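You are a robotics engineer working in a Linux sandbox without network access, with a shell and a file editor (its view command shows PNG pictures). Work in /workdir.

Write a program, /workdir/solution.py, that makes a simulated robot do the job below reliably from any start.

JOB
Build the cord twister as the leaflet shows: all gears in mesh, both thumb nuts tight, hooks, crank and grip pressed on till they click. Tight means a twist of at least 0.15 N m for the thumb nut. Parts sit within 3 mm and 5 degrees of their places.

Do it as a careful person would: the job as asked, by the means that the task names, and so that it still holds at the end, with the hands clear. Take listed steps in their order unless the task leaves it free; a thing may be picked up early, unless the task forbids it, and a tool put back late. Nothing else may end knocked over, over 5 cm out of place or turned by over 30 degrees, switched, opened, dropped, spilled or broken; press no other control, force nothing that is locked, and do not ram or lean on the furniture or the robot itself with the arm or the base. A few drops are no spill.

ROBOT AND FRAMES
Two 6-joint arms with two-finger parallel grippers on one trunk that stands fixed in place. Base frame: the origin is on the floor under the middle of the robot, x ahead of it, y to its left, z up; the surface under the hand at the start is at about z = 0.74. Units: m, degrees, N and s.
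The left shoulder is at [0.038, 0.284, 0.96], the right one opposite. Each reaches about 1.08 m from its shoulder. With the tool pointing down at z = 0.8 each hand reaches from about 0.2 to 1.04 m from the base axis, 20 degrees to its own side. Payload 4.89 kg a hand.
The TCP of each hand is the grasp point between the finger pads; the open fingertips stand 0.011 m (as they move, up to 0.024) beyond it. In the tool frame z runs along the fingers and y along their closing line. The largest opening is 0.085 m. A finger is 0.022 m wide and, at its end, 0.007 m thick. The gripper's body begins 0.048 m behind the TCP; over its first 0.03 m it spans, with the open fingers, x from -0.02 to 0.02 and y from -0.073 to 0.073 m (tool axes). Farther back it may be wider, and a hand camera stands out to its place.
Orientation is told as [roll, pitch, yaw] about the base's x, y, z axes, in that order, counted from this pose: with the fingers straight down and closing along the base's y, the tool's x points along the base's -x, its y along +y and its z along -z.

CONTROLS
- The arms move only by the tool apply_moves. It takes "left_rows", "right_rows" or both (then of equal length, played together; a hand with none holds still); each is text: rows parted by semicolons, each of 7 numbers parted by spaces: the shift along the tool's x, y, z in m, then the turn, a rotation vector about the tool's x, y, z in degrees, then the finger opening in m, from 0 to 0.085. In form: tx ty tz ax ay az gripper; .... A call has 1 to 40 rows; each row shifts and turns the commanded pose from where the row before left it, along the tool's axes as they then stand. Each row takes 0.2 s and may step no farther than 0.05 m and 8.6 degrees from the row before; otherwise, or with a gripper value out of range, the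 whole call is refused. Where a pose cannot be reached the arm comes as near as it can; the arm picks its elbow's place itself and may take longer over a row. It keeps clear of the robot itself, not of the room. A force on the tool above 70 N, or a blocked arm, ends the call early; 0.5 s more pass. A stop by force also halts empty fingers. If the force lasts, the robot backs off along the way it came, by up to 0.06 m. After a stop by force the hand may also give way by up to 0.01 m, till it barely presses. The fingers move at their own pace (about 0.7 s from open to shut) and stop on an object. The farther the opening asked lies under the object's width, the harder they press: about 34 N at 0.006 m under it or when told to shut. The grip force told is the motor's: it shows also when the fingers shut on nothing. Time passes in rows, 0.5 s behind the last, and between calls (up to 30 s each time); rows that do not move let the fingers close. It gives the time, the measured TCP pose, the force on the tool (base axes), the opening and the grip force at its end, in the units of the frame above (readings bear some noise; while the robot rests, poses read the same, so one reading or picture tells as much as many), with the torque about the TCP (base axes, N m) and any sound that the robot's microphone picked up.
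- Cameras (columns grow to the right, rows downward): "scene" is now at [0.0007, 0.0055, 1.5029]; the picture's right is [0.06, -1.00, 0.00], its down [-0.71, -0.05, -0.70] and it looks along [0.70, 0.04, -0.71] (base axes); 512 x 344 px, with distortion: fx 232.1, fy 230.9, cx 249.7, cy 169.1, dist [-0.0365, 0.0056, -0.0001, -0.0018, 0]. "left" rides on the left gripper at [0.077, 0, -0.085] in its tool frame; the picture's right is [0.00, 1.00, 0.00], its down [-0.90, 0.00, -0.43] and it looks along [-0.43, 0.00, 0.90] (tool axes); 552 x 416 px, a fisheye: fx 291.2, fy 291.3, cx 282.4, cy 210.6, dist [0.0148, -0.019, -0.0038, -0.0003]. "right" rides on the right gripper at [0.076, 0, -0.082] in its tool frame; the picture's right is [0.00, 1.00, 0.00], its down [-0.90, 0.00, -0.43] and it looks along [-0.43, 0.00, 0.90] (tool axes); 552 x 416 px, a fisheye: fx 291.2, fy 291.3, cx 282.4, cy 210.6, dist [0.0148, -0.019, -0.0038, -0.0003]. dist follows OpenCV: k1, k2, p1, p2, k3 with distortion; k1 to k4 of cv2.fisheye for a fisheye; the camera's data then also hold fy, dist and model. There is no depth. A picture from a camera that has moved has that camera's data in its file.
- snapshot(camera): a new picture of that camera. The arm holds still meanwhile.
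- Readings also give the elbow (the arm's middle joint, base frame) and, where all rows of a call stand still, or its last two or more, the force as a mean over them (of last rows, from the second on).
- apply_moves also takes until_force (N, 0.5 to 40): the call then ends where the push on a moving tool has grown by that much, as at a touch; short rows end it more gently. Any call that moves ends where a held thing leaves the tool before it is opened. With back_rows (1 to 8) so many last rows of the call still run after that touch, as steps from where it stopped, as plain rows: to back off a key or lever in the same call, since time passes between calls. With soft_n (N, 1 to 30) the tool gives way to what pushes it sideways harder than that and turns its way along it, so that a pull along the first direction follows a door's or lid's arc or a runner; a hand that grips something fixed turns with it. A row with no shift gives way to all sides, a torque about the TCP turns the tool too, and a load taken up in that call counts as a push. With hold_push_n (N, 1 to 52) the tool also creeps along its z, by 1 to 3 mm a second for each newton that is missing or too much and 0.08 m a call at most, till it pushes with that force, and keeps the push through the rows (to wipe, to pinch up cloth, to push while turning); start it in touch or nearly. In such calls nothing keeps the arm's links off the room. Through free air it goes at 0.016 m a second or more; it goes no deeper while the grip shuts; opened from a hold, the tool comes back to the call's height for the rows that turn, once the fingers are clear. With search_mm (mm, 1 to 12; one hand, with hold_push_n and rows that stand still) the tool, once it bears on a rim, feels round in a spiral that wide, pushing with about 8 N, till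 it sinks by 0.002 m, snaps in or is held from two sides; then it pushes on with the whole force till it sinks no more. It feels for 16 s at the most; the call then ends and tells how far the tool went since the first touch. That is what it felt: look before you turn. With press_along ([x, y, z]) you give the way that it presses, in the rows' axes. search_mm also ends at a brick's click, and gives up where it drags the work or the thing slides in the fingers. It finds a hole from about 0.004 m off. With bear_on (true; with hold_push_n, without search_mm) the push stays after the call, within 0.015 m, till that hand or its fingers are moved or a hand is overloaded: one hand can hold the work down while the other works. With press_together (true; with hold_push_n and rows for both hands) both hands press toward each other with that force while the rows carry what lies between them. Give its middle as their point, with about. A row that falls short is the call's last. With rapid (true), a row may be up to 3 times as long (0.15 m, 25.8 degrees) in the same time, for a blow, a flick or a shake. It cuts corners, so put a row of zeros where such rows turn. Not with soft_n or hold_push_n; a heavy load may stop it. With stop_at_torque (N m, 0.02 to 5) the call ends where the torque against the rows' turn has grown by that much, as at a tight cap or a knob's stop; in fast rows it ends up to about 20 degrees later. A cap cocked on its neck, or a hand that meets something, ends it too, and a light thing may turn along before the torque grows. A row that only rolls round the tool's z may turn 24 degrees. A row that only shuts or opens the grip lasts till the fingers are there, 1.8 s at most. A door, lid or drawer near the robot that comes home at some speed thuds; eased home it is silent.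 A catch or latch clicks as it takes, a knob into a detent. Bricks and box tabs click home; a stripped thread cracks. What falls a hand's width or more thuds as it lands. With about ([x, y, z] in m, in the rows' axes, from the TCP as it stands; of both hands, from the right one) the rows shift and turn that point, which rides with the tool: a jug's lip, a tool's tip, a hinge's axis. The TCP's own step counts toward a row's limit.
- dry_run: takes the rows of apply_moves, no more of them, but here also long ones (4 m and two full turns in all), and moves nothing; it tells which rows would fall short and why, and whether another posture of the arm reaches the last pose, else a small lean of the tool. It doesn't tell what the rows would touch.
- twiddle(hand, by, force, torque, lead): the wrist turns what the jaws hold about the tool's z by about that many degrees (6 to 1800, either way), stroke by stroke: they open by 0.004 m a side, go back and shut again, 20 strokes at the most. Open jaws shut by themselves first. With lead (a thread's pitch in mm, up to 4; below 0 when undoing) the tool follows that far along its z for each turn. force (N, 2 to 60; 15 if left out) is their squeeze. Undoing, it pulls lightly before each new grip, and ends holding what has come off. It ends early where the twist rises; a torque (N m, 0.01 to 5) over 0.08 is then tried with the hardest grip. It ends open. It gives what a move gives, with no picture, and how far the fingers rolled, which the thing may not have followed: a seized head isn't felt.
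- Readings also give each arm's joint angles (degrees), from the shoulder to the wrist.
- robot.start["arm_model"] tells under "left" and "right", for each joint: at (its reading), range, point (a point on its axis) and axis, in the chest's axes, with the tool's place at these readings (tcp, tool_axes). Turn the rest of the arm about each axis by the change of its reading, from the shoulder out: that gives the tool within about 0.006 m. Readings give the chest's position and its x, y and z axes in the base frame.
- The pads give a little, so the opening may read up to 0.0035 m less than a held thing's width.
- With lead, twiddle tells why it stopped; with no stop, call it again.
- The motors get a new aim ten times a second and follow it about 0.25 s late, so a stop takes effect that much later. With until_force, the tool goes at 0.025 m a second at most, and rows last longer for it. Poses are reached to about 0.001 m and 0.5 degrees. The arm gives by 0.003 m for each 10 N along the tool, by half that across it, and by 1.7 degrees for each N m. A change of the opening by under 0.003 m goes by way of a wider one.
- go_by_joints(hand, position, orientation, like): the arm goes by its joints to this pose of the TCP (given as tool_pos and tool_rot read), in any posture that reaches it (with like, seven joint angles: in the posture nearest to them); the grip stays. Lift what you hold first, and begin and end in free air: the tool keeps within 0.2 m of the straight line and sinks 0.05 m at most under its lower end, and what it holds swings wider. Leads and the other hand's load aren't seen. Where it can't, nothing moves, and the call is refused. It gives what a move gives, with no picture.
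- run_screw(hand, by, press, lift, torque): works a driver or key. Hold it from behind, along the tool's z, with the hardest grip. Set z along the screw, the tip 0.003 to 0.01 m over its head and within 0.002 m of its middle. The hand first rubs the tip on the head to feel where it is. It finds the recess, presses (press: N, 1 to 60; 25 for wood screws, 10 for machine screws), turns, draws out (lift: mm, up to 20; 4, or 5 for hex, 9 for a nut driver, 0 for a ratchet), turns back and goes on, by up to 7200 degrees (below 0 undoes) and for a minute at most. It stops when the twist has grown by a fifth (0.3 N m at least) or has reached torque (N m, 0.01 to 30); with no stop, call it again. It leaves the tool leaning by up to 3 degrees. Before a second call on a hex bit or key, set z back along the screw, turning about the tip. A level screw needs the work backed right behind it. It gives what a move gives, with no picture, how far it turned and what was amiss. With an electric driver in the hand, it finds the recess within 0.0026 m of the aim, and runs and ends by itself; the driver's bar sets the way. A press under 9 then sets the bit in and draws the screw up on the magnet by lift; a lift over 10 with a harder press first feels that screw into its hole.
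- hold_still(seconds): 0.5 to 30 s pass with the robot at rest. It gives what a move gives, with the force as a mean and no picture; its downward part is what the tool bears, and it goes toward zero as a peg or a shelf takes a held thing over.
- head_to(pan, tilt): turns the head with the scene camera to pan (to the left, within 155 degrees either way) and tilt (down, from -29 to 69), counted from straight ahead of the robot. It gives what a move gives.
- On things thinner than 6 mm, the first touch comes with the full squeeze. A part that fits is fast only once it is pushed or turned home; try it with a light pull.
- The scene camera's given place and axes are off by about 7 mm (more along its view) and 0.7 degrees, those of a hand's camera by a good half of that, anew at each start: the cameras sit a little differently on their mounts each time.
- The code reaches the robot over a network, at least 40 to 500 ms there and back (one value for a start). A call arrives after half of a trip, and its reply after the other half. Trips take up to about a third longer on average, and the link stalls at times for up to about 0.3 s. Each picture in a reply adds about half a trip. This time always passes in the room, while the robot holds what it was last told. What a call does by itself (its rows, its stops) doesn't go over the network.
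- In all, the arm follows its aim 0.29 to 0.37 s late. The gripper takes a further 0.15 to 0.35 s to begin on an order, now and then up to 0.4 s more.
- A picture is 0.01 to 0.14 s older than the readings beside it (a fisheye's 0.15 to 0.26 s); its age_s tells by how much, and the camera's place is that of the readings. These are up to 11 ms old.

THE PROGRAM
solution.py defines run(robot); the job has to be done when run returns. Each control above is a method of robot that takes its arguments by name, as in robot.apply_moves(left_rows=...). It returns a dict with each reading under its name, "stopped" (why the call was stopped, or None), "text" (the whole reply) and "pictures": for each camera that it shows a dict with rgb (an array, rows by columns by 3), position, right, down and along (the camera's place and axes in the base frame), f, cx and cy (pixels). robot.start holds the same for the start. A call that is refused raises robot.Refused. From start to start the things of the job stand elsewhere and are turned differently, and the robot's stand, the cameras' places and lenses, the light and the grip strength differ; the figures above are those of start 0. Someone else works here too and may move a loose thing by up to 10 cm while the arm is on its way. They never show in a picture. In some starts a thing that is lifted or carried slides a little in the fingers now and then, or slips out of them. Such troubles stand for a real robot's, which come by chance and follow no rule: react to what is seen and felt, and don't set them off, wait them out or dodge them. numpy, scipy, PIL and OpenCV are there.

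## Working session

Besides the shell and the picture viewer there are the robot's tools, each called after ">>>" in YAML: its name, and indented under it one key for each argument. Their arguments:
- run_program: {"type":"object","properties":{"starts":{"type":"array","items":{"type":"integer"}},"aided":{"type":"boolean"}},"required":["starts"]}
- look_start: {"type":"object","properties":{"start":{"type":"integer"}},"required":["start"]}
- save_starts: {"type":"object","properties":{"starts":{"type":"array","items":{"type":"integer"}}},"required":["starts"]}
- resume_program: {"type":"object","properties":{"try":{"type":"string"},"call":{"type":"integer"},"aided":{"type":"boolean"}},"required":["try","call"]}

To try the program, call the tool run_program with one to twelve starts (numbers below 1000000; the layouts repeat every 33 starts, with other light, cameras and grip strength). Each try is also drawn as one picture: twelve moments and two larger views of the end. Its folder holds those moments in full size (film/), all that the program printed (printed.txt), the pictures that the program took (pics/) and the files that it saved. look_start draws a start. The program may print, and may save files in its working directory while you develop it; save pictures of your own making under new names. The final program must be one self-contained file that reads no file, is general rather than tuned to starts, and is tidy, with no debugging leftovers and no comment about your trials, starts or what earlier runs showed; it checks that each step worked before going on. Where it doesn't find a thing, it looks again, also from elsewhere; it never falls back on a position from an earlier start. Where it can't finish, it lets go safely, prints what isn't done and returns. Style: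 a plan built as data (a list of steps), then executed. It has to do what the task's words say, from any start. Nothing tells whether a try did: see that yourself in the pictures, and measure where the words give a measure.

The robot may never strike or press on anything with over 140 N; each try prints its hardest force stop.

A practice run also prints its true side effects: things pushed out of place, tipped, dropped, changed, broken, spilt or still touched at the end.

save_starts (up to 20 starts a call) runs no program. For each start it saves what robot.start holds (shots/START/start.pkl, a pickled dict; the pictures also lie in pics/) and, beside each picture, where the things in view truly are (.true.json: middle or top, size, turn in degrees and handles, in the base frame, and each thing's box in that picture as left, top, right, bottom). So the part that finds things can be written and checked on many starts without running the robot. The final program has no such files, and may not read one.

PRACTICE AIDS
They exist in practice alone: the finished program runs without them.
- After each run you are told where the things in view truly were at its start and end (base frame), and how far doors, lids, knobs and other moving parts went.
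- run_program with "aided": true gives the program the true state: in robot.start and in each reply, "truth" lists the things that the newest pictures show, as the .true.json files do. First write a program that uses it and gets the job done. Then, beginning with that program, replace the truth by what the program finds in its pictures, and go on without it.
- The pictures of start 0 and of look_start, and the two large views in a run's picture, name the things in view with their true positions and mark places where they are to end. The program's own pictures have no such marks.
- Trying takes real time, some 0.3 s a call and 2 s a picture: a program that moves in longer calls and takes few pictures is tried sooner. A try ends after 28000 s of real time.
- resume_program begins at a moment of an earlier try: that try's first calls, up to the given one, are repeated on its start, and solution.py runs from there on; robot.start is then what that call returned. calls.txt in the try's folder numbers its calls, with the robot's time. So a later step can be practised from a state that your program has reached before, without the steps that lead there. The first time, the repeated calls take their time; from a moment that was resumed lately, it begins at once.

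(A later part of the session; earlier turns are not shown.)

```bash
cd /workdir; cat parts/40_arm.py parts/50_bench.py
```

```text
# ------------------------------------------------------------------ the arms

WIDE = 0.085
FAST, SLOW, CREEP = 0.045, 0.004, 0.0015
HIGHEST_WORK = TABLE + 0.14
TWIST_LIMIT = 165.0


@dataclass
class Leg:
    """A straight piece of a path: its end, the opening, the longest row, and rows of rest behind it."""
    pose: Pose
    width: float = None
    step: float = FAST
    rest: int = 0


class Arm:
    """One arm with its hand and camera. It keeps track of the commanded pose, the `aim`."""

    def __init__(self, robot, hand):
        self.robot, self.hand = robot, hand
        self.side = 1 if hand == "left" else -1
        self.snapped = False
        self.note(robot.start)
        self.aim, self.opening = self.tool, WIDE
        camera = robot.start["pictures"][hand]
        axes = Rotation.from_matrix(np.array([camera["right"], camera["down"], camera["along"]], float).T)
        self.mount = self.tool.inverse() @ Pose(camera["position"], axes.as_matrix())
        self.view = View(camera, 1.0, self.tool, self.mount, self.width)
        self.grey = table_colour(self.view)
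        model = robot.start["arm_model"][hand]
        point, axis = np.array(model["point"]), np.array(model["axis"])
        in_plane = lambda v: np.linalg.norm(v - axis[1] * (v @ axis[1]))
        self.shoulder = point[0] + robot.start["chest position"]
        self.span = in_plane(point[3] - point[1]) + in_plane(point[4] - point[3])
        self.wrist_offset = (point[6] - point[0]) @ axis[1]
        self.wrist_link = abs((point[6] - point[5]) @ axis[5])
        self.hand_length = abs((point[5] - model["tcp"]) @ axis[6])
        self.radius = next(r for r in np.arange(1.2, 0.5, -MM)
                           if self.reaches(Pose((self.shoulder[0] + r, self.shoulder[1], TABLE), TOOL_DOWN)))

    def note(self, reply):
        self.reply = reply
        angles = Rotation.from_euler("xyz", reply[self.hand + "_tool_rot"], degrees=True)
        self.tool = Pose(reply[self.hand + "_tool_pos"], angles.as_matrix() @ TOOL_DOWN)
        self.width = reply[self.hand + "_width"]
        self.snapped |= any(line.startswith("heard") and "snap" in line for line in reply["text"].splitlines())

    def azimuth(self, pose):
        """The direction in which the arm points when the tool has this pose."""
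        wrist = pose.p - pose.R[:, 2] * self.hand_length - self.shoulder
        return bearing(wrist) - math.degrees(math.asin(np.clip(self.wrist_offset / math.hypot(*wrist[:2]), -1, 1)))

    def twist(self, pose):
        """The last joint's angle, near enough."""
        return wrap(tool_yaw(pose.R) - self.azimuth(pose))

    def spare_reach(self, pose):
        """How much farther the arm could stretch at this pose."""
        angle = math.radians(self.azimuth(pose))
        across = np.array([-math.sin(angle), math.cos(angle), 0])
        link = np.cross(pose.R[:, 2], across)
        joint = pose.p - pose.R[:, 2] * self.hand_length - link / np.linalg.norm(link) * self.wrist_link - self.shoulder
        return self.span - np.linalg.norm(joint - across * (joint @ across))

    def reaches(self, pose):
        """Whether the tool can stand at this pose, and at all working heights above it."""
        return self.spare_reach(pose.at_level(HIGHEST_WORK)) > 0.005 and abs(self.twist(pose)) < TWIST_LIMIT

    def covers(self, points, spare=0.0):
        """Which points the tool can reach while it points straight down."""
        return np.linalg.norm(np.asarray(points)[..., :2] - self.shoulder[:2], axis=-1) < self.radius - spare

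    def yaws_at(self, point):
        """The tool's yaws that the wrist allows at a point."""
        return self.azimuth(Pose(point, TOOL_DOWN)) + np.arange(-150, 151, 10)

    def drawn_in(self, pose, spare=0.015):
        """The pose, moved toward the shoulder as far as it takes to be in reach."""
        for _ in range(3):
            inward = (self.shoulder - pose.p) * (1, 1, 0)
            pose = pose.shifted(max(0.0, spare - self.spare_reach(pose)) * inward / np.linalg.norm(inward))
        return pose

    def way(self, start, leg):
        """Poses along a leg, a row apart and all in reach. The wrist turns the way that its joint allows."""
        yaws = [self.azimuth(pose) + self.twist(pose) for pose in (start, leg.pose)]
        leans = [turn((0, 0, -yaw)) @ pose.R for yaw, pose in zip(yaws, (start, leg.pose))]
        swing = turn_vector(leans[1] @ leans[0].T)
        angle = abs(yaws[1] - yaws[0]) + np.linalg.norm(swing)
        count = max(1, math.ceil(max(np.linalg.norm(leg.pose.p - start.p) / leg.step, angle / 8.4)))
        while True:
            poses = [self.drawn_in(Pose(start.p + share * (leg.pose.p - start.p),
                                        turn((0, 0, yaws[0] + share * (yaws[1] - yaws[0]))) @ turn(share * swing) @ leans[0]),
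                                   0.002) for share in np.arange(1, count + 1) / count]
            if all(np.linalg.norm(a.p - b.p) < 0.0495 for a, b in zip([start] + poses, poses)):
                return poses + poses[-1:] * leg.rest
            count += 1

    def move(self, *legs, **options):
        """Runs along the legs. Returns whether the arm got to their end without a stop."""
        rows, pose = [], self.aim
        for leg in legs:
            self.opening = self.opening if leg.width is None else leg.width
            for following in self.way(pose, leg):
                step, pose = pose.inverse() @ following, following
                rows.append(("%.6f %.6f %.6f %.4f %.4f %.4f %.4f" % (*step.p, *turn_vector(step.R), self.opening), pose))
        for first in range(0, len(rows), 40):
            batch = rows[first:first + 40]
            self.note(self.robot.apply_moves(**{self.hand + "_rows": ";".join(text for text, _ in batch)}, **options))
            if self.reply["stopped"]:
                self.aim = self.nearest_on([self.aim] + [pose for _, pose in batch])
                return False
            self.aim = batch[-1][1]
            if "short" in self.reply["text"]:
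                self.set_aim(self.drawn_in(self.tool))
                return False
        return True

    def nearest_on(self, path):
        """The pose on a path that is nearest to where the tool stands."""
        poses = [Pose(a.p + share * (b.p - a.p), turn(share * turn_vector(b.R @ a.R.T)) @ a.R)
                 for a, b in zip(path, path[1:]) for share in np.linspace(0, 1, 21)]
        return min(poses, key=lambda pose: np.linalg.norm(pose.p - self.tool.p) + 0.03 * np.linalg.norm(pose.R - self.tool.R))

    def set_aim(self, pose):
        """Commands a nearby pose outright, after a call that has shifted the aim by itself."""
        angles = Rotation.from_matrix(pose.R @ TOOL_DOWN).as_euler("xyz", degrees=True)
        try:
            self.note(self.robot.go_by_joints(hand=self.hand, position=pose.p.tolist(), orientation=angles.tolist(),
                                              like=self.reply[self.hand + "_joint angles"]))
            self.aim = pose
        except self.robot.Refused:
            self.aim = self.tool

    def look(self):
        picture = self.robot.snapshot(camera=self.hand)["pictures"][self.hand]
        self.view = View(picture, self.grey, self.tool, self.mount, self.width)
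        return self.view




# ------------------------------------------------------------------ what stands where, and how to get at it

TAKE_GAP, LEAVE_GAP = 14 * MM, 8 * MM
LEANS = range(0, 41, 4)


class Trouble(Exception):
    """Something went otherwise than planned. `stale` tells that things may no longer be where they were seen."""

    def __init__(self, text, stale=True):
        super().__init__(text)
        self.stale = stale


@dataclass(eq=False)
class Hold:
    """A way for an arm to hold a thing. `in_hand` and `as_taken` are the thing's pose in the tool's axes."""
    arm: Arm
    thing: Thing
    grasp: Grasp
    yaw: float
    lean: float
    merit: float = 0.0
    in_hand: Pose = None
    as_taken: Pose = None

    def tool(self):
        """The tool's pose for taking the thing. Leaning fingers take it near their lower corner."""
        kind, pose = self.thing.kind, self.thing.pose
        axes = tool_axes(self.yaw + (pose.yaw if self.grasp.yaws else 0), self.lean)
        touch = np.array([7 * MM * min(1, self.lean / 20), 0, finger_length(self.grasp.width)])
        height = kind.tip_height + (11 * MM - touch[0]) * math.sin(math.radians(self.lean))
        return Pose(pose((self.grasp.spot[0] * MM, self.grasp.spot[1] * MM, height)) - axes @ touch, axes)

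    def tool_to_place(self, pose):
        return pose @ self.in_hand.inverse()

    def turned_to(self, point, yaw):
        """The held thing's upright pose at a point, when the tool has this yaw."""
        return Pose.flat(*point, yaw - tool_yaw(self.in_hand.inverse().R))


def ease(arm, tool, room):
    """How good a pose of the tool is, by the room round the hand and the wrist's twist."""
    return min(room, 10 * MM) / MM + 10 * min(room / MM - 2, 0) - 0.006 * abs(arm.twist(tool))


class Bench:
    """The table with the base, the parts fitted to it (by step, in its axes) and the loose parts."""

    def __init__(self, arms):
        self.arms = arms
        self.table = self.base = self.rest = None
        self.loose, self.fitted = [], {}

    def steps_left(self):
        return [step for step in PLAN if step not in self.fitted]

    def place(self, step):
        return self.base.pose @ self.fitted[step]

    def seat(self, step):
        if step.finish == "click" and step.mate in self.fitted:
            spot = np.subtract((*step.spot, step.level), (*step.mate.spot, step.mate.level))
            return self.place(step.mate) @ Pose(spot * MM)
        return self.base.pose @ Pose(np.array([*step.spot, step.level]) * MM)

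    def things(self):
        fitted = [Thing(step.kind, self.place(step)) for step in self.fitted]
        return [thing for thing in (self.base, self.rest, *fitted, *self.loose) if thing]

    def obstacles(self, near, without=None):
        points = np.vstack([thing.shell() for thing in self.things() if thing is not without])
        return np.vstack([points[np.linalg.norm(points - near, axis=1) < 0.2], near - UP])

    def bulk(self, without=None):
        """Solids that contain the fitted parts."""
        return [solid for step in self.fitted if step is not without for solid in Thing(step.kind, self.place(step)).bulk()]

    def sight_of_base(self, arm, tool):
        """How well (0 to 1) a picture from this pose of the tool would fix the base's place."""
        as_seen = arm.view.tool @ tool.inverse()
        return min(1.0, base_sides_seen(arm.view, as_seen @ self.base.pose).min() / 60)

    def lookout(self, arm, tool):
        """A pose at carrying height, as near above this one as a good view of the base allows."""
        poses = [arm.drawn_in(tool.at_level(self.carry_level()).shifted(back * tool.R[:, 0] * (1, 1, 0)), 0.004)
                 for back in np.arange(0, 0.12, 0.02)]
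        return max(poses, key=lambda pose: self.sight_of_base(arm, pose))

    def carry_level(self):
        """The TCP's height at which a carried part clears everything."""
        return max([TABLE + 0.053] + [thing.pose.p[2] + thing.kind.height for thing in self.things()]) + 0.048

    def read_survey(self, views):
        """Takes the loose parts from pictures of the whole table."""
        kinds = [step.kind for step in self.steps_left()]
        allowed = (depth_in(self.table) > -6 * MM) & ~footprint(self.base.shell(), 4 * MM)
        self.loose = []
        if PLATE in kinds:
            pose, quality = find_large(views, PLATE, (TABLE + REST_HEIGHT, TABLE), allowed)
            if quality > FOUND:
                self.loose.append(Thing(PLATE, pose))
                allowed &= ~footprint(pose(PLATE_BLOCKS[0]), 4 * MM)
                if not self.rest and pose.p[2] > TABLE + REST_HEIGHT / 2:
                    self.rest = Thing(PLATE_REST, pose.at_level(TABLE))
        self.loose += find_small(views, {kind: kinds.count(kind) for kind in kinds if kind is not PLATE}, TABLE, allowed)

    def holds(self, thing, grasps, leans):
        """The ways to take a thing, each with the least lean that reaches it."""
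        points = self.obstacles(thing.pose.p, thing)
        for arm in self.arms:
            for grasp in grasps:
                for yaw in grasp.yaws or arm.yaws_at(thing.pose.p):
                    ways = (Hold(arm, thing, grasp, yaw, lean) for lean in leans)
                    hold = next((way for way in ways if arm.reaches(way.tool())), None)
                    if hold:
                        room = clearance(hold.tool(), grasp.width, grasp.width + TAKE_GAP, points)
                        hold.merit = ease(arm, hold.tool(), room) - 0.2 * hold.lean - 3 * (grasp is not grasps[0])
                        hold.in_hand = hold.tool().inverse() @ thing.pose
                        yield hold

    def direct_holds(self, step, thing):
        """The upright holds with which a thing can go straight to its seat."""
        for hold in self.holds(thing, thing.kind.grasps[:1], [0]):
            tool = hold.tool_to_place(self.seat(step))
            if hold.arm.reaches(tool) if hold.grasp.yaws else hold.arm.covers(tool.p):
                yield hold

    def choose(self, step, busy):
        """The best hold on a part for a step, and whether it takes the part straight to its seat."""
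        parts = [thing for thing in self.loose if thing.kind is step.kind]
        worth = lambda hold: hold.merit + (hold.arm is busy) - 5 * gap(hold.thing.pose.p, self.seat(step).p)
        direct = [hold for part in parts for hold in self.direct_holds(step, part)]
        if direct and max(hold.merit for hold in direct) > -10:
            return max(direct, key=worth), True
        others = [hold for part in parts for hold in self.holds(part, step.kind.grasps, LEANS)]
        if not others:
            raise Trouble(f"no {step.kind.name} is seen within reach")
        best = max(others + direct, key=lambda hold: worth(hold) + 5 * (hold in direct))
        return best, best in direct

    def placings(self, hold, point, yaws, opening):
        """The held thing's upright poses at a point, for those of the tool's yaws that reach, each with its merit."""
        points = self.obstacles(point)
        for yaw in yaws:
            pose = hold.turned_to(point, yaw)
            tool = hold.tool_to_place(pose)
            if hold.arm.reaches(tool):
                yield pose, ease(hold.arm, tool, clearance(tool, hold.grasp.width, opening, points))

    def fitting_yaw(self, step, hold):
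        """The tool's yaw at the seat: the fingers have room, and the camera sees the mate and the base."""
        seat = self.seat(step)
        if hold.grasp.yaws:
            return tool_yaw(hold.tool_to_place(seat).R)

        def worth(option):
            tool = hold.tool_to_place(option[0])
            to_mate = self.place(step.mate).p - seat.p if step.mate else -tool.R[:, 0]
            facing = math.cos(math.radians(bearing(tool.R[:, 0]) - bearing(to_mate)))
            return option[1] + 3 * facing + 2 * self.sight_of_base(hold.arm, tool.raised((step.entry + 10) * MM))

        options = list(self.placings(hold, seat.p, hold.arm.yaws_at(seat.p), hold.grasp.width + LEAVE_GAP))
        if not options:
            raise Trouble(f"the seat of the {step.kind.name} is out of reach", stale=False)
        return tool_yaw(hold.tool_to_place(max(options, key=worth)[0]).R)

    def goal(self, step, hold, yaw, offset=0.0):
        """The tool's pose with the held part on its seat. A gear is turned into mesh, and then by `offset` teeth."""
        seat, period = self.seat(step), step.kind.period
        pose = seat if hold.grasp.yaws else hold.turned_to(seat.p, yaw)
        if step.mate and period:
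            mate = self.place(step.mate)
            line = bearing(seat.p - mate.p)
            in_mesh = line + 180 - period * (0.5 - offset - (line - mate.yaw) / step.mate.kind.period)
            pose = pose @ Pose.flat(0, 0, 0, wrap(in_mesh - pose.yaw, period))
        return hold.tool_to_place(pose)

    def free_place(self, hold, step=None, keep_out=False):
        """A pose on the table for the held thing, if possible one from which it can go straight to a step's seat."""
        kind, arm = hold.thing.kind, hold.arm
        taken = np.any([footprint(thing.shell(), 0) for thing in self.things()], 0) | keep_out
        room = depth_in(self.table & ~taken)
        spots = on_plane(GRID[::5, ::5].reshape(-1, 2), TABLE)
        spots = spots[arm.covers(spots, 0.02) & (room[cells(spots)] > 0.01)]
        aim = self.seat(step).p if step else arm.tool.p
        takers = [other for other in self.arms if step and other.covers(aim)] or [arm]
        handy = np.any([other.covers(spots, 0.02) for other in takers], 0)
        turns = np.arange(0, 360, 15) if hold.grasp.yaws else [0]
        rim = kind.shell()[cv2.convexHull(kind.shell()[:, :2].astype(np.float32), returnPoints=False)[:, 0]]
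        rim = np.vstack([rim * share for share in (0, 0.33, 0.67, 1)])
        margin = np.array([room[cells(spots[:, None] + Pose.flat(0, 0, 0, yaw)(rim))].min(1) for yaw in turns])
        worth = np.minimum(margin, 0.04) - 0.05 * np.linalg.norm(spots - aim, axis=1) + 0.1 * handy - (margin < 5 * MM)
        fallback = None
        for k in np.argsort(-worth, axis=None)[:400]:
            which, spot = np.unravel_index(k, worth.shape)
            turned = hold.tool_to_place(Pose.flat(*spots[spot], turns[which]))
            yaws = [tool_yaw(turned.R)] if hold.grasp.yaws else arm.yaws_at(spots[spot])[::2]
            options = self.placings(hold, spots[spot], yaws, hold.grasp.width + LEAVE_GAP)
            pose, merit = max(options, key=lambda option: option[1], default=(None, -99))
            if merit > 2 and margin[which, spot] >= 5 * MM:
                fallback = fallback or pose
                if not step or any(way.merit > 2 for way in self.direct_holds(step, Thing(kind, pose))):
                    return pose
        if not fallback:
            raise Trouble(f"there is no free place for the {kind.name}")
        return fallback

    def lane(self, shift):
        """The cells that the base sweeps when it is shifted."""
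        return footprint(np.vstack([self.base.shell(), self.base.shell() + shift]), 12 * MM)

    def in_lane(self, lane):
        return [thing for thing in (self.rest, *self.loose) if thing and lane[cells(thing.shell())].any()]

    def needed_shift(self):
        """None if all the seats are in reach; else the shift of the base that brings them there at the least effort."""
        steps = self.steps_left()
        seats = np.array([self.seat(step).p for step in steps])
        if np.any([arm.covers(seats, 3 * MM) for arm in self.arms], 0).all():
            return None
        shifts = on_plane(np.stack(np.meshgrid(*[np.arange(-0.2, 0.2, 0.01)] * 2), -1).reshape(-1, 2), 0)
        covered = np.array([arm.covers(seats + shifts[:, None], 14 * MM) for arm in self.arms])
        effort = np.linalg.norm(shifts, axis=1)
        for part in self.loose:
            its_seats = covered[:, :, [step.kind is part.kind for step in steps]]
            takers = np.array([arm.covers(part.pose.p) for arm in self.arms])
            effort += 0.008 * (1 - its_seats[takers].any(0).mean(1))
        on_table = depth_in(self.table)[cells(self.base.shell()[::10] + shifts[:, None])].min(1) > 0
        options = []
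        for k in sorted(np.flatnonzero(covered.any(0).all(1) & on_table), key=effort.__getitem__)[:150]:
            in_the_way = self.in_lane(self.lane(shifts[k]))
            if self.rest not in in_the_way:
                options.append((effort[k] + sum(0.1 if t.kind is PLATE else 0.02 for t in in_the_way), k))
        if not options:
            raise Trouble("the base cannot be brought within reach")
        return shifts[min(options)[1]]
```

```bash
cd /workdir; cat parts/60_build.py; cat tmp/dev2.py
```

```text
# ------------------------------------------------------------------ the work

SURVEY_POINTS = [(0.68, 0.46, 0), (0.86, 0.46, 15), (0.86, 0.15, 15), (0.68, 0.15, 0)]
CALIBRATION_VIEWS = [(-110, 0, 0.2), (-45, 25, 0.2), (0, 0, 0.17), (45, -10, 0.24), (110, 10, 0.2)]
HOVER = 0.05
SEATED = 3 * MM
TRIES = 10


class Builder:
    """Does the steps, one arm at a time, while the other waits at its side."""

    def __init__(self, robot):
        self.robot = robot
        self.arms = [Arm(robot, "left"), Arm(robot, "right")]
        self.bench = Bench(self.arms)
        self.busy, self.load, self.done = self.arms[0], None, []
        self.surveys, self.calibrated, self.stale = 0, False, True

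    # ---- moving

    def go(self, *legs, **options):
        """Moves the busy arm. Returns whether it got to the end; a part that has left the hand is trouble."""
        arrived = self.busy.move(*legs, **options)
        if self.load and abs(self.load.arm.width - self.load.grasp.width) > 5 * MM:
            lost, self.load = self.load, None
            raise Trouble(f"the {lost.thing.kind.name} slipped from the fingers")
        return arrived

    def travel(self, arm, goal, opening=None):
        """Up, across and down to the goal."""
        if arm is not self.busy:
            self.park()
            self.busy = arm
        level = self.bench.carry_level()
        start, end = (pose.at_level(max(pose.p[2], level)) for pose in (arm.aim, goal))
        rise = [Leg(start, step=0.02, rest=1)] if arm.aim.p[2] < level - 2 * MM else []
        sink = [Leg(end), Leg(goal, step=0.015)] if goal.p[2] < level - 2 * MM else []
        if not self.go(*rise, Leg(end, opening), *sink):
            raise Trouble(f"the {arm.hand} arm was stopped on its way")
        arm.set_aim(goal)

    def park(self):
        self.travel(self.busy, Pose((0.55, 0.5 * self.busy.side, TABLE + 0.26), TOOL_DOWN))

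    # ---- looking

    def survey(self):
        """Looks over the whole table with both hands, each time from other points, and notes where things are."""
        bench, views = self.bench, {}
        yaw, shift = ((0, 0), (25, 0.03), (-25, -0.03))[self.surveys % 3]
        if not self.surveys:
            self.park()
            self.busy = self.arms[1]
        self.surveys += 1
        for arm in sorted(self.arms, key=lambda arm: arm is not self.busy):
            views[arm] = []
            for x, y, lean in SURVEY_POINTS:
                pose = arm.drawn_in(Pose((x + shift, arm.side * y - 0.04, TABLE + 0.26), tool_axes(yaw, lean)))
                if views[arm]:
                    self.go(Leg(pose, rest=2))
                else:
                    self.travel(arm, pose, None if self.load and self.load.arm is arm else WIDE)
                views[arm].append(arm.look())
        every = [view for arm in views for view in views[arm]]
        bench.table = table_top(every)
        pose, quality = find_large(every, BASE, [TABLE + SHEET_HEIGHT], bench.table)
        if quality < 0.4:
            raise Trouble("the base is not seen")
        if self.calibrated:
            pose = min(pose, pose @ Pose.flat(0, 0, 0, 180), key=lambda p: abs(wrap(p.yaw - bench.base.pose.yaw)))
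        else:
            pose = self.calibrate_cameras(pose)
            for arm in views:
                for view in views[arm]:
                    view.remount(arm.mount)
            bench.table = table_top(every)
        bench.base = Thing(BASE, pose)
        bench.read_survey(every)
        self.stale = False

    def calibrate_cameras(self, base):
        """Finds how each camera sits on its hand, from pictures of the base. Returns the base's pose."""
        every = []
        for arm in sorted(self.arms, key=lambda arm: arm is not self.busy):
            views = []
            for yaw, lean, distance in CALIBRATION_VIEWS:
                axes = tool_axes(arm.azimuth(Pose(base.p, TOOL_DOWN)) + yaw, lean)
                pose = arm.drawn_in(Pose(base.p - axes @ (arm.mount.p + distance * np.array([-0.25, 0, 0.968])), axes))
                if views:
                    self.go(Leg(pose, rest=2))
                else:
                    self.travel(arm, pose)
                views.append(arm.look())
            mount, base, quality = calibrate(views, base)
            if quality < FOUND:
                raise Trouble("the pictures of the base do not agree")
            arm.mount = mount
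            every += views
        self.calibrated = True
        return facing_pins(every, base)

    def see_base(self, view, behind=()):
        """Corrects the base's pose, in the directions that the picture shows."""
        base, behind = self.bench.base, self.bench.bulk() + list(behind)
        freedom = np.diag([0, 0, 0, 0, 0, 2.0])
        freedom[:2, :2] = base.pose.R[:2, :2] * 3.0 * (base_sides_seen(view, base.pose, behind) >= 25)
        pose, quality = refine(view, BASE, base.pose, freedom, (6, 4, 3, 2), behind)
        if quality < FOUND:
            raise Trouble("the base is not where it was")
        base.pose = pose

    def see_load(self, view):
        """Notes how the part sits in the fingers. Returns the solids that it hides the table with."""
        hold, kind = self.load, self.load.thing.kind
        axes, expected = view.tool.R, view.tool @ hold.as_taken

        def fit(guess, drop, tilt):
            freedom = np.zeros((6, 5))
            freedom[:3, :3] = np.c_[3 * axes[:, 0], 0.5 * axes[:, 1], drop * UP]
            freedom[3:, 3:] = np.c_[tilt * axes[:, 1], 3 * bool(kind.period) * UP]
            return refine(view, kind, guess, freedom, (4, 3, 2, 2))

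        pose, quality = fit(expected, *((1.0, 2.0) if kind is PLATE else (0.05, 0.3)))
        if quality < 0.7 or np.linalg.norm(pose.p - expected.p) > 1.5 * MM:
            middle = view.tool((0, 0, finger_length(view.width)))
            across = np.cross(axes[:, 1], middle - view.eye.p)
            slides = np.outer(np.arange(-10, 10.1, 0.5) * MM, across / np.linalg.norm(across))
            scores = contrast(view, kind, expected, view.project(middle + slides) - view.project(middle))
            slid, slid_quality = fit(expected.shifted(slides[np.argmax(scores)]), 2.0, 5.0)
            if slid_quality > max(0.7, quality - 0.05) and np.linalg.norm(slid.p - expected.p) > 1.5 * MM:
                pose, quality = slid, slid_quality
        if quality > 0.5:
            hold.in_hand = view.tool.inverse() @ pose
        return Thing(kind, view.tool @ hold.in_hand).bulk()

    def see_on_pin(self, view, kind, guess, heights=(0,), behind=()):
        """Fits a part that sits on its pin, turned a little from the guess, at one of the heights above it."""
        middle = guess.p + UP * kind.height / 2
        shifts = view.project(middle + np.outer(heights, UP)) - view.project(middle)
        turns = np.arange(-15, 16, 2) if kind.period and kind is not PLATE else [0]
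        scores = np.array([contrast(view, kind, guess @ Pose.flat(0, 0, 0, yaw), shifts, behind) for yaw in turns])
        yaw, height = np.unravel_index(np.argmax(scores), scores.shape)
        freedom = np.diag([0.3, 0.3, 2.0 if len(heights) > 1 else 0, 0, 0, 4.0 * bool(kind.period)])
        return refine(view, kind, guess @ Pose.flat(0, 0, heights[height], turns[yaw]), freedom, (3, 2), behind)

    def note_fitted(self, step, pose):
        self.bench.fitted[step] = self.bench.base.pose.inverse() @ Pose.flat(*self.bench.seat(step).p, pose.yaw)

    # ---- taking and leaving

    def take(self, hold):
        arm, thing, kind, width = hold.arm, hold.thing, hold.thing.kind, hold.grasp.width
        self.travel(arm, hold.tool().raised(HOVER - kind.tip_height), width + TAKE_GAP)
        looks = kind.on_table or kind
        pose, quality = locate(arm.look(), looks, thing.pose, 10 * MM, None if kind.solids else [0])
        if quality < FOUND:
            raise Trouble(f"the {kind.name} is not where it was")
        moved, thing.pose = gap(pose.p, thing.pose.p), pose
        tool = hold.tool()
        if moved > 6 * MM or arm.spare_reach(tool.at_level(HIGHEST_WORK)) < 0:
            raise Trouble(f"the {kind.name} has shifted", stale=False)
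        self.go(Leg(tool.raised(kind.height - kind.tip_height + 4 * MM), step=0.01))
        if not self.go(Leg(tool, step=SLOW, rest=1), until_force=6) and arm.tool.p[2] > tool.p[2] + 2 * MM:
            raise Trouble(f"the fingers met something over the {kind.name}")
        self.go(Leg(arm.aim, 0.0, rest=2))
        if abs(arm.width - width) > 3.5 * MM:
            self.go(Leg(arm.aim, width + TAKE_GAP, rest=2))
            raise Trouble(f"the fingers did not close on the {kind.name}")
        in_hand = arm.tool.inverse() @ pose
        off_middle = in_hand((hold.grasp.spot[0] * MM, hold.grasp.spot[1] * MM, 0))[1]
        hold.in_hand = hold.as_taken = in_hand.shifted((0, -off_middle, 0))
        self.load = hold
        if thing in self.bench.loose:
            self.bench.loose.remove(thing)

    def let_go(self):
        """Takes the push off the part and opens the fingers. Returns where the part was left."""
        arm, hold = self.busy, self.load
        pose = arm.tool @ hold.in_hand
        self.load = None
        self.go(Leg(arm.aim.at_level(max(arm.aim.p[2], arm.tool.p[2]))))
        self.go(Leg(arm.aim, hold.grasp.width + LEAVE_GAP, rest=2))
        return Pose.flat(*pose.p, pose.yaw)

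    def lift_off(self, height):
        self.go(Leg(self.busy.aim.raised(0.012), step=0.006), Leg(self.busy.aim.raised(height), step=0.015, rest=2))

    def set_down(self, step=None, keep_out=False):
        hold, arm = self.load, self.load.arm
        tool = hold.tool_to_place(self.bench.free_place(hold, step, keep_out))
        self.travel(arm, tool.raised(0.04))
        self.go(Leg(tool.raised(5 * MM), step=SLOW), Leg(tool.raised(-6 * MM), step=CREEP), until_force=4)
        if arm.tool.p[2] > tool.p[2] + 12 * MM:
            raise Trouble(f"the place for the {hold.thing.kind.name} is not free")
        self.bench.loose.append(Thing(hold.thing.kind, self.let_go().at_level(TABLE)))
        self.lift_off(0.03)

    # ---- the steps

    def bring_base_within_reach(self):
        """If a seat is too far for both arms, clears a lane and slides the base along it by two of its pins."""
        bench = self.bench
        shift = bench.needed_shift()
        if shift is None:
            return
        lane = bench.lane(shift)
        for part in bench.in_lane(lane):
            self.take(self.best(bench.holds(part, part.kind.grasps, LEANS), part))
            self.set_down(keep_out=lane)
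        holds = [hold for hold in bench.holds(bench.base, BASE.grasps, [0]) if hold.arm.reaches(hold.tool().shifted(shift))]
        for hold in holds:
            hold.merit -= 0.1 * abs(hold.grasp.spot[0])
        self.take(self.best(holds, bench.base))
        try:
            self.go(Leg(self.busy.aim.shifted(shift), step=SLOW, rest=2), until_force=25)
        finally:
            if self.load:
                bench.base.pose = self.let_go().at_level(TABLE + SHEET_HEIGHT)
        self.lift_off(HOVER)
        self.see_base(self.busy.look())

    @staticmethod
    def best(holds, thing):
        hold = max(holds, key=lambda hold: hold.merit, default=None)
        if not hold:
            raise Trouble(f"the {thing.kind.name} is out of reach")
        return hold

    def fetch(self, step):
        """Gets a part into a hand that reaches its seat, if need be by way of a place on the table."""
        for _ in range(4):
            hold, direct = self.bench.choose(step, self.busy)
            self.take(hold)
            if direct:
                return
            self.set_down(step)
        raise Trouble(f"the {step.kind.name} cannot be brought to its seat")

    def line_up(self, step, yaw, offset):
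        """Looks at the part in the hand, the base and the mate. Returns the tool's pose with the part seated."""
        view = self.busy.look()
        hidden = self.see_load(view)
        self.see_base(view, hidden)
        if step.mate:
            pose, quality = self.see_on_pin(view, step.mate.kind, self.bench.place(step.mate),
                                            behind=hidden + self.bench.bulk(step.mate) * (step.finish == "click"))
            if quality > 0.5:
                self.note_fitted(step.mate, pose)
        goal = self.bench.goal(step, self.load, yaw, offset)
        if goal.tilt < 170:
            raise Trouble(f"the {step.kind.name} has tipped in the fingers", stale=False)
        return goal

    def press(self, force, **options):
        arm = self.busy
        self.go(Leg(arm.aim, rest=4), hold_push_n=force, **options)
        arm.aim = arm.tool

    def lower(self, step, goal):
        """Lowers the part onto its pin, feeling for the hole if it stops on top. Returns whether it went home."""
        arm, entry = self.busy, step.entry * MM
        home = THREAD_START if step.finish == "screw" else 0.0
        left = lambda: arm.tool.p[2] - goal.p[2] - home
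        arm.snapped = False
        self.go(Leg(goal.raised(entry + 5 * MM), step=SLOW, rest=2))
        self.go(Leg(goal.raised(home - 3 * MM), step=CREEP, rest=1), until_force=9)
        if left() > SEATED and not arm.snapped:
            self.press(10, search_mm=3)
        if step.finish != "click":
            return left() < SEATED
        for force in (13, 18):
            if not arm.snapped and left() < SEATED + MM:
                self.press(force)
        return arm.snapped or left() < SEATED and self.holds_against_a_pull()

    def holds_against_a_pull(self):
        start = self.busy.aim
        fast = not self.go(Leg(start.raised(7 * MM), step=MM), until_force=4)
        if fast:
            self.go(Leg(start, step=CREEP), until_force=9)
        return fast

    def insert(self, step):
        arm, bench = self.busy, self.bench
        yaw = bench.fitting_yaw(step, self.load)
        for offset in (0, 0, 0.2, -0.2):
            self.travel(arm, bench.lookout(arm, bench.goal(step, self.load, yaw, offset)))
            self.travel(arm, self.line_up(step, yaw, offset).raised((step.entry + 10) * MM))
            if self.lower(step, self.line_up(step, yaw, offset)):
                return
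            self.go(Leg(arm.aim.raised(10 * MM), step=SLOW))
        raise Trouble(f"the {step.kind.name} does not go onto its seat", stale=False)

    def tighten(self, step):
        """Turns the nut that rests on its stud down till it takes the torque."""
        arm, yaw = self.busy, tool_yaw(self.busy.aim.R)
        for _ in range(6):
            arm.set_aim(Pose(self.bench.seat(step).p + UP * (5.5 * MM + finger_length(2 * NUT.radius)), tool_axes(yaw)))
            arm.note(self.robot.twiddle(hand=arm.hand, by=1800, force=15, torque=NUT_TORQUE, lead=THREAD_PITCH))
            stop, arm.aim, arm.opening = arm.reply["stopped"] or "", arm.tool, arm.width
            yaw = tool_yaw(arm.tool.R)
            if "torque asked" in stop:
                return
            if "nothing" in stop:
                break
            self.see_base(arm.look())
        raise Trouble("the thumb nut does not get tight")

    def check_seated(self, step):
        """Looks at the part after the hand has left it."""
        view = self.busy.look()
        self.see_base(view)
        seat = self.bench.seat(step)
        heights = np.arange(-2, step.entry + 2, 1.0) * MM
        pose, quality = self.see_on_pin(view, step.kind, self.bench.place(step), heights)
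        if quality > 0.5:
            self.note_fitted(step, pose)
        return pose.p[2] - seat.p[2], quality

    def come_back(self, step):
        """Brings open fingers round a part that is on its seat already."""
        part = Thing(step.kind, self.bench.place(step))
        hold = self.best(self.bench.holds(part, step.kind.grasps[:1], [0]), part)
        self.travel(hold.arm, hold.tool().raised(HOVER), hold.grasp.width + LEAVE_GAP)
        self.see_base(hold.arm.look())
        part.pose = self.bench.place(step)
        self.go(Leg(hold.tool().raised(3 * MM), step=SLOW), until_force=6)

    def fit(self, step):
        if step in self.bench.fitted:
            self.come_back(step)
        else:
            self.bring_base_within_reach()
            self.fetch(step)
            self.insert(step)
            self.note_fitted(step, self.let_go())
        if step.finish == "screw":
            self.tighten(step)
        self.lift_off(0.045)
        self.check_seated(step)
        self.done.append(step)

    def put_away(self):
        if self.load:
            self.set_down()

    def carry_out(self, step):
        """Does a step. After trouble it frees the hand, looks again and starts the step anew."""
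        for attempt in range(TRIES):
            try:
                if self.load and self.stale and attempt % 2 == 0:
                    self.survey()
                self.put_away()
                if self.stale:
                    self.survey()
                self.fit(step)
                return True
            except Trouble as trouble:
                print(f"{step.kind.name}: {trouble}")
                self.stale |= trouble.stale
        return False

    def withdraw(self):
        try:
            self.put_away()
            self.park()
        except Trouble as trouble:
            print(trouble)


def run(robot):
    builder = Builder(robot)
    for step in PLAN:
        if not builder.carry_out(step):
            break
    builder.withdraw()
    missing = [step.kind.name for step in PLAN if step not in builder.done]
    print("Not fitted: " + ", ".join(missing) if missing else "The cord twister is built.")


# ---- dev harness
import pickle, traceback
np.set_printoptions(precision=1,suppress=True,linewidth=200)
LOG=open('log.txt','w',buffering=1)
def mm(v): return np.round(np.array(v)*1000,1)
class Spy:
    def __init__(s,r): s.r=r; s.start=r.start; s.Refused=r.Refused; s.n=0; s.t=0; s.truth=None; s.f=open('texts.txt','w',buffering=1)
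    def __getattr__(s,name):
        f=getattr(s.r,name)
        def call(**k):
            s.n+=1
            try: rep=f(**k)
            except s.Refused as e:
                say('REFUSED',name,str(e)[:200]); raise
            s.t=rep.get('time_s',s.t)
            if name!='snapshot':
                left='left_rows' in k or k.get('hand')=='left'
                s.f.write('#%d %s %s\n%s\n\n'%(s.n,name,{a:(b if not a.endswith('rows') else b.count(';')+1) for a,b in k.items() if a!='like'},'\n'.join(l for l in rep['text'].split('\n') if not any(w in l for w in ('joint','elbow','chest','head pan')) and not l.startswith('right_' if left else 'left_'))))
                h='left' if left else 'right'
                odd=[l[:110] for l in rep['text'].split('\n') if l and not l.startswith(('left','right','time','chest','head pan','truth')) and 'changed by as much' not in l]
                if odd: say('   >',odd,np.array(rep[h+'_force']),mm(rep[h+'_width']))
            else: s.pic=rep['pictures'][k['camera']]; s.truth=rep.get('truth')
            return rep
        return call
SPY=None; BLD=None
def say(*a): print('%4d %4.0f'%(SPY.n,SPY.t),*a,file=LOG)
def pk(p): return None if p is None else (p.p,p.R)
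_look=Arm.look
def look(self):
    v=_look(self); b=BLD; import sys
    e=dict(tag=sys._getframe(1).f_code.co_name,hand=self.hand,pic=self.robot.pic,tool=pk(self.tool),aim=pk(self.aim),width=self.width,mount=pk(self.mount),grey=self.grey,truth=self.robot.truth,call=self.robot.n,
           base=b.bench.base and pk(b.bench.base.pose),load=b.load and (b.load.thing.kind.name,pk(b.load.as_taken),pk(b.load.in_hand)),fitted={PLAN.index(k):pk(p) for k,p in b.bench.fitted.items()},step=len(b.done),loose=[(t.kind.name,pk(t.pose)) for t in b.bench.loose])
    pickle.dump(e,open('v%03d.pkl'%self.robot.n,'wb'))
    return v
Arm.look=look
import sys
_refine=refine
def refine(view,kind,guess,*a,**k):
    pose,q=_refine(view,kind,guess,*a,**k); who=sys._getframe(1).f_code.co_name
    if who in ('see_base','fit','see_on_pin'):
        d=(pose.p-guess.p)@(view.tool.R if who=='fit' else np.eye(3))
        say('   ',{'fit':'inhand'}.get(who,who),kind.name,mm(d),'yaw %.1f tilt %.1f q %.2f'%(wrap(pose.yaw-guess.yaw),pose.tilt,q))
    return pose,q
_locate=locate
def locate(view,kind,guess,*a,**k):
    pose,q=_locate(view,kind,guess,*a,**k)
    if sys._getframe(1).f_code.co_name=='take': say('    sight',kind.name,mm(pose.p-guess.p),'q %.2f'%q)
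    return pose,q
_calibrate=calibrate
def calibrate(*a):
    r=_calibrate(*a); say('cal',mm(r[0].p),mm(r[1].p),'%.1f q %.2f'%(r[1].yaw,r[2])); return r
def wrapm(name,before=None,after=None):
    f=getattr(Builder,name)
    def g(self,*a,**k):
        if before: say(*before(self,*a))
        try: r=f(self,*a,**k)
        except Trouble as t:
            if not getattr(t,'said',0): say('TROUBLE',t); t.said=1
            raise
        if after: say(*after(self,r,*a))
        return r
    setattr(Builder,name,g)
wrapm('fit',lambda b,s:('STEP',PLAN.index(s),s.kind.name))
wrapm('survey',None,lambda b,r:('SURVEY',len(b.bench.loose),[(t.kind.name[-5:],int(t.pose.p[0]*1000),int(t.pose.p[1]*1000)) for t in b.bench.loose]))
wrapm('take',lambda b,h:(' take',h.arm.hand,h.thing.kind.name,mm(h.thing.pose.p),'twist %.0f lean %d merit %.1f'%(h.arm.twist(h.tool()),h.lean,h.merit)),lambda b,r,h:('    held',mm(h.in_hand.p),mm(h.arm.width),h.arm.reply[h.arm.hand+'_grasp_force']))
wrapm('set_down',None,lambda b,r,*a:(' set down',mm(b.bench.loose[-1].pose.p)))
wrapm('lower',None,lambda b,r,s,g:(' lower',r,mm(b.busy.tool.p-g.p),'twist %.0f'%b.busy.twist(g)))
wrapm('check_seated',None,lambda b,r,s:(' seated',r and (mm(r[0]),round(r[1],2))))
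wrapm('press',lambda b,f:('    press',f))
_run=run
def run(robot):
    global SPY
    SPY=Spy(robot); init=Builder.__init__
    def init2(self,r):
        global BLD
        init(self,r); BLD=self
    Builder.__init__=init2
    try: _run(SPY)
    except Exception:
        say(traceback.format_exc()); print(traceback.format_exc()[-400:])
    say('END')
```

```bash
cd /workdir/runs; ls | tail -15; ls 013_start1 | grep -v '^v' | head -20; for s in 1 2 3 4 6 7 9 10 12 16; do echo "== $s"; grep -E "seated|STEP" 013_start$s/log.txt | sed -e 's/np.float64//g' | awk '/STEP/{printf "%s:", $4} /seated/{printf "%s%s ", $4,$5}'; echo; done
```

```text
008_start9
009_start0
010_start0
011_start0
012_start0
013_start1
013_start10
013_start12
013_start16
013_start2
013_start3
013_start4
013_start6
013_start7
013_start9
calls.txt
film
film.png
log.txt
pics
printed.txt
solution.py
texts.txt
== 1
0:((0.3),0.97) 1:((0.2),0.85) 2:((0.5),0.87) 3:((0.5),0.89) 4:((0.7),0.9) 5:((-0.3),0.93) 6:((0.2),0.85) 7:7:7:((1.6),0.86) 8:((-0.2),0.65) 9:((-0.7),0.95) 10:((-0.6),0.97) 11:((2.5),0.72) 12:((1.7),0.73) 13:((1.8),0.7) 14:((1.0),0.88) 15:((1.2),0.86) 16:((0.3),0.87) 
== 2
0:((-0.6),0.97) 1:1:((0.1),0.89) 2:((0.1),0.94) 3:((0.5),0.89) 4:((-0.3),0.92) 5:((-0.3),0.96) 6:((1.0),0.86) 7:((-0.9),0.87) 8:((-0.8),0.67) 9:((-1.1),0.95) 10:((-0.9),0.81) 11:((1.5),0.66) 12:((0.3),0.79) 13:((2.2),0.65) 14:((1.8),0.61) 15:((0.6),0.84) 16:((0.8),0.83) 
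== 3
0:((0.3),0.94) 1:((0.3),0.9) 2:((0.6),0.91) 3:((0.7),0.88) 4:((0.2),0.92) 5:((-0.4),0.93) 6:((0.6),0.86) 7:((-0.2),0.87) 8:((-0.8),0.69) 9:((-0.7),0.83) 10:((-0.8),0.92) 11:((0.8),0.78) 12:((1.9),0.62) 13:((1.4),0.78) 14:((0.8),0.85) 15:((1.0),0.87) 16:((0.2),0.93) 
== 4
0:((-0.5),0.98) 1:1:((-0.8),0.86) 2:((0.4),0.91) 3:((-0.4),0.9) 4:((-0.3),0.91) 5:((-0.8),0.92) 6:((-0.3),0.86) 7:7:((0.5),0.87) 8:8:((-0.1),0.71) 9:((-1.1),0.93) 10:((-1.1),0.93) 11:((0.7),0.71) 12:((0.7),0.77) 13:((1.1),0.75) 14:((-0.2),0.85) 15:((0.8),0.87) 16:((-0.6),0.92) 
== 6
0:((-0.8),0.99) 1:((-0.7),0.84) 2:((-0.1),0.9) 3:((-0.0),0.92) 4:4:((-0.8),0.86) 5:((-0.7),0.93) 6:((-0.6),0.88) 7:((0.6),0.88) 8:8:8:8:8:8:8:8:8:8:
== 7
0:((0.2),0.99) 1:((-0.3),0.91) 2:((0.3),0.9) 3:((0.2),0.93) 4:((-0.6),0.9) 5:((-0.4),0.96) 6:((-0.4),0.9) 7:((-0.6),0.87) 8:((-0.2),0.77) 9:((-0.3),0.92) 10:((-0.9),0.98) 11:11:((1.8),0.63) 12:((1.1),0.7) 13:((1.5),0.7) 14:((1.2),0.83) 15:((0.6),0.85) 16:((0.2),0.96) 
== 9
0:((-0.3),0.99) 1:1:((-0.5),0.88) 2:((0.4),0.93) 3:((-0.1),0.92) 4:((-0.2),0.93) 5:((-0.4),0.93) 6:((0.4),0.89) 7:((0.5),0.86) 8:((-0.6),0.7) 9:((-1.6),0.96) 10:((-1.4),0.97) 11:((1.0),0.56) 12:((1.1),0.63) 13:((0.7),0.76) 14:((0.3),0.84) 15:((0.5),0.81) 16:((-0.9),0.92) 
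== 10
0:((-0.3),0.99) 1:((0.3),0.85) 2:((0.3),0.9) 3:((1.0),0.94) 4:((0.6),0.87) 5:((-0.5),0.96) 6:((0.4),0.87) 7:((0.2),0.87) 8:((0.3),0.75) 9:((-0.4),0.99) 10:((-1.0),0.93) 11:((1.2),0.68) 12:((1.9),0.65) 13:((1.1),0.74) 14:((0.4),0.95) 15:((0.9),0.85) 16:((-0.9),0.99) 
== 12
0:((0.4),0.96) 1:((0.9),0.91) 2:((-0.6),0.92) 3:((-0.0),0.88) 4:((0.3),0.92) 5:((-0.7),0.95) 6:((-0.4),0.83) 7:((-0.4),0.89) 8:((12.1),0.21) 9:9:((-1.1),0.96) 10:((-0.8),0.86) 11:((2.7),0.67) 12:12:((0.8),0.8) 13:((2.6),0.64) 14:((2.9),0.65) 15:((1.1),0.91) 16:((1.6),0.76) 
== 16
0:((0.7),0.99) 1:((0.5),0.85) 2:((0.1),0.89) 3:((-0.1),0.83) 4:((0.3),0.95) 5:((-0.1),0.95) 6:((0.4),0.87) 7:((1.4),0.87) 8:((0.9),0.63) 9:((-0.7),0.98) 10:10:((-1.3),0.92) 11:((1.7),0.69) 12:((1.6),0.65) 13:((2.1),0.63) 14:((2.1),0.58) 15:((1.7),0.88) 16:((0.3),0.99) 
```

```bash
cd /workdir/runs; for s in 1 2 3 4 6 7 9 10 12 16; do echo "== $s"; grep -E "lower|STEP|press" 013_start$s/log.txt | awk '/STEP/{printf "\n  %s:", $4} /lower/{$1="";$2="";$3="";printf "%s |", $0} /press/{printf " P%s", $4}' | tr -s ' ' | tr '\n' ' ' | sed 's/twist//g; s/True//g'; echo; done
```

```text
== 1
  0:  [-0. -0.2 -0.1]  -10 |  1: P10  [-0.9 0.2 0.2]  -107 |  2:  [-0.2 -0.1 0.3]  11 |  3:  [ 0.2 -0.1 0.6]  121 |  4:  [ 0.4 -0.2 0.4]  -38 |  5:  [0.1 0.3 0.3]  -158 |  6:  [0.3 0. 0.1]  0 |  7:  7:  7:  [0.6 0.5 0.3]  -0 |  8:  [ 0.7 -0. 0.7]  -150 |  9:  [0.3 0.4 5.8]  0 |  10:  [-0.4 0.4 6.3]  0 |  11:  [0.4 0.3 0.8]  0 |  12:  [0. 0. 0.6]  10 |  13:  [-0. -0.1 0.4]  70 |  14:  [0.1 0.4 0.8]  70 |  15:  [-0. -0.2 0.5]  -14 |  16:  [ 0.5 -0. 0.3]  -10 |
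== 2
  0: P10  [ 0.4 -0.2 0.5]  -0 |  1:  1:  [0.1 0.1 0.1]  32 |  2:  [-0.1 0.6 0.2]  -124 |  3: P10  [-1.1 -0.1 -0. ]  -30 |  4:  [ 0. -0. -0.]  135 |  5:  [0.1 0.1 0.1]  54 |  6:  [0.2 0.1 0.1]  0 |  7:  [-0.3 -0.1 -0. ]  0 |  8:  [ 0.5 0.8 -0. ]  -128 |  9:  [-0.3 0. 5.7]  0 |  10:  [ 0.7 -0.4 5.7]  -0 |  11:  [-0.2 0. 0.4]  -20 |  12: P13  [ 1.5 0.6 -2.3]  0 |  13:  [-0.1 0.1 0.5]  10 |  14:  [0.4 0.1 0.6]  0 |  15:  [-0.2 0. 0.4]  11 |  16:  [-0.2 0.3 0.1]  10 |
== 3
  0:  [0.4 0.2 0.3]  20 |  1:  [0.2 0. 0.4]  115 |  2:  [0.2 0. 0.3]  -25 |  3:  [0.4 0.5 0.2]  46 |  4: P10  [-1.5 -1.6 0.2]  -95 |  5:  [-0.4 -0.1 0.2]  105 |  6:  [0.3 0.1 0.4]  0 |  7:  [ 0.1 0.6 -0.3]  0 |  8:  [ 1. -0.1 0.4]  159 |  9:  [ 0.1 -0.4 5.7]  0 |  10:  [ 0.3 -0.6 6.1]  0 |  11:  [0.3 0.4 0.6]  0 |  12:  [-0.1 0.5 0.7]  20 |  13:  [ 0.1 -0.2 0.6]  60 |  14:  [0.6 0.3 0.6]  70 |  15:  [ 0.2 -0.4 0.6]  -22 |  16:  [ 0.4 -0.2 -0. ]  -20 |
== 4
  0:  [-0. -0. 0.3]  20 |  1:  1:  [ 0.2 -0. 0.1]  134 |  2:  [0.2 0.1 0.3]  -1 |  3:  [ 0.3 -0.1 0.1]  64 |  4: P10  [-0.6 -0.2 -0.2]  -93 |  5:  [-0.1 0.2 0.4]  157 |  6:  [-0.1 0.1 0.1]  0 |  7:  7:  [0.1 0.4 0.3]  -0 |  8:  8:  [ 0. 0.2 -0.2]  -15 |  9:  [-0.1 -0.4 5.8]  0 |  10:  [0.2 0.1 5.6]  -0 |  11:  [0.3 0.2 0.7]  10 |  12:  [ 0.3 -0. 0.7]  0 |  13:  [0. 0. 0.7]  70 |  14:  [-0.1 0.6 -0.8]  71 |  15:  [0.4 0. 0.6]  -16 |  16:  [0.1 0.6 0.3]  -20 |
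== 6
  0:  [-0.1 0.3 0.1]  -0 |  1:  [ 0.4 -0.7 0.1]  61 |  2:  [ 0.1 -0.3 0.3]  -47 |  3:  [-0.3 0.3 0.5]  -15 |  4:  4:  [-0.1 -0.6 0.1]  -162 |  5:  [-0.1 1.1 -0.4]  75 |  6:  [0.1 0.4 0.1]  60 |  7:  [ 0.3 -0.2 -0.1]  -0 |  8:  8:  8:  8:  8:  8:  8:  8:  8:  8:
== 7
  0:  [ 0.2 -0. 0.3]  -0 |  1:  [ 0.1 0.3 -0. ]  64 |  2:  [-0.3 -0.3 -0.1]  -71 |  3:  [ 0.1 -0.4 0.1]  21 |  4:  [ 0.1 -0.5 -0. ]  -164 |  5:  [ 0.1 -0.1 0.2]  106 |  6:  [ 0.5 -0.1 0.1]  -60 |  7:  [-0.3 -0.3 0.1]  -20 |  8:  [ 0.1 -0.3 -0. ]  -77 |  9:  [0.2 0.1 5.3]  -0 |  10:  [ 0.1 -0.1 6.2]  0 |  11:  11:  [-0.3 0.2 0.5]  -0 |  12:  [0.5 0.1 0.6]  -10 |  13:  [0.2 0.2 0.5]  -20 |  14:  [ 0.8 0. -0.1]  -20 |  15:  [-0.2 -0.2 0.6]  54 |  16:  [ 0.1 -0. 0. ]  60 |
== 9
  0:  [0.1 0.1 0.1]  -0 |  1:  1:  [ 0.2 -0.4 -0.1]  55 |  2:  [-0. 0.3 0.3]  -79 |  3:  [ 0.1 -0.1 0.2]  -5 |  4:  [ 0.5 -0.3 1. ]  165 |  5:  [0.1 0.1 0.4]  72 |  6:  [0.1 0.2 0.1]  50 |  7:  [ 0. 0.3 -0.1]  -0 |  8:  [-0.3 0.9 -0.2]  -98 |  9:  [-0.3 0.2 6.2]  0 |  10:  [-0.2 -0.3 5.9]  -0 |  11:  [0.1 0.4 0.5]  0 |  12:  [0.2 0.2 0.6]  -0 |  13:  [-0.8 -0.3 0.1]  -0 |  14: P13  [ 2.2 0.1 -3.2]  -0 |  15:  [-0. -0.4 0.5]  78 |  16:  [-0.1 0.4 -0.1]  -100 |
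== 10
  0:  [0.3 0.1 0.1]  0 |  1:  [ 0.4 -0. 0.2]  52 |  2:  [ 0.1 -0.3 0.1]  -54 |  3: P10  [0.4 0.2 0.3]  -3 |  4: P10  [-2. -0.6 0.2]  136 |  5:  [0. 0.5 0.3]  121 |  6:  [0.3 0.1 0.2]  50 |  7: P10  [-0.7 -2.2 0.2]  -0 |  8:  [0.4 0. 0.3]  -100 |  9:  [-0.3 0.1 5.7]  0 |  10:  [-0.3 -0.1 5.8]  0 |  11:  [ 0.6 -0.3 0.4]  -0 |  12:  [-0.1 -0.1 0.8]  -0 |  13:  [ 0.5 -0. 1. ]  -0 |  14:  [0.3 0.2 0.8]  0 |  15:  [ 0.5 -0.5 0.4]  77 |  16:  [0. 0. 0.3]  -100 |
== 12
  0:  [ 0.8 -0.4 0.4]  -0 |  1:  [ 0.4 -0.4 -0.2]  -11 |  2:  [-0.1 -0.5 0.1]  -145 |  3:  [ 0.5 -0.4 0.1]  -72 |  4:  [0.4 0.4 0.3]  91 |  5:  [ 0.8 -0. 0.2]  4 |  6:  [ 0.1 -0.4 0.1]  0 |  7:  [ 0.5 0.5 -0.8]  0 |  8:  [ 1.1 -0.7 0.4]  8 |  9:  9:  [-0.2 0. 6.1]  -0 |  10:  [-0.6 -0. 5.9]  -0 |  11: P10  [-0.2 0.2 0.8]  -20 |  12:  12:  [ 1.4 0.2 -0.9]  0 |  13:  [ 1. -0. 0.6]  -20 |  14:  [1.2 0.2 0.4]  0 |  15:  [-0. 0.1 0.8]  8 |  16:  [-0.2 0.1 0.1]  10 |
== 16
  0:  [ 0.8 0.4 -0. ]  0 |  1:  [ 0.2 -0.5 0.4]  -37 |  2:  [-0.3 -0. 0.3]  -149 |  3: P10  [-1.7 0. 0.2]  -66 |  4:  [ 0.3 0.2 -0. ]  102 |  5:  [ 0.4 -0.2 0.2]  3 |  6:  [ 0.1 -0.7 0.5]  -0 |  7:  [0.5 0.4 0.4]  0 |  8:  [ 0.4 -0.4 0.5]  5 |  9:  [ 0. -0.1 5.8]  -10 |  10:  10:  [-0.3 0.2 6. ]  -0 |  11:  [ 0.4 -0. 0.4]  -0 |  12:  [0.5 0.5 0.6]  -0 |  13:  [ 0.7 -0.5 0.9]  -30 |  14:  [ 0.5 -0.4 0.6]  -30 |  15:  [ 0.2 -0.3 0.4]  -37 |  16:  [-0.4 0.6 0.4]  140 |
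```

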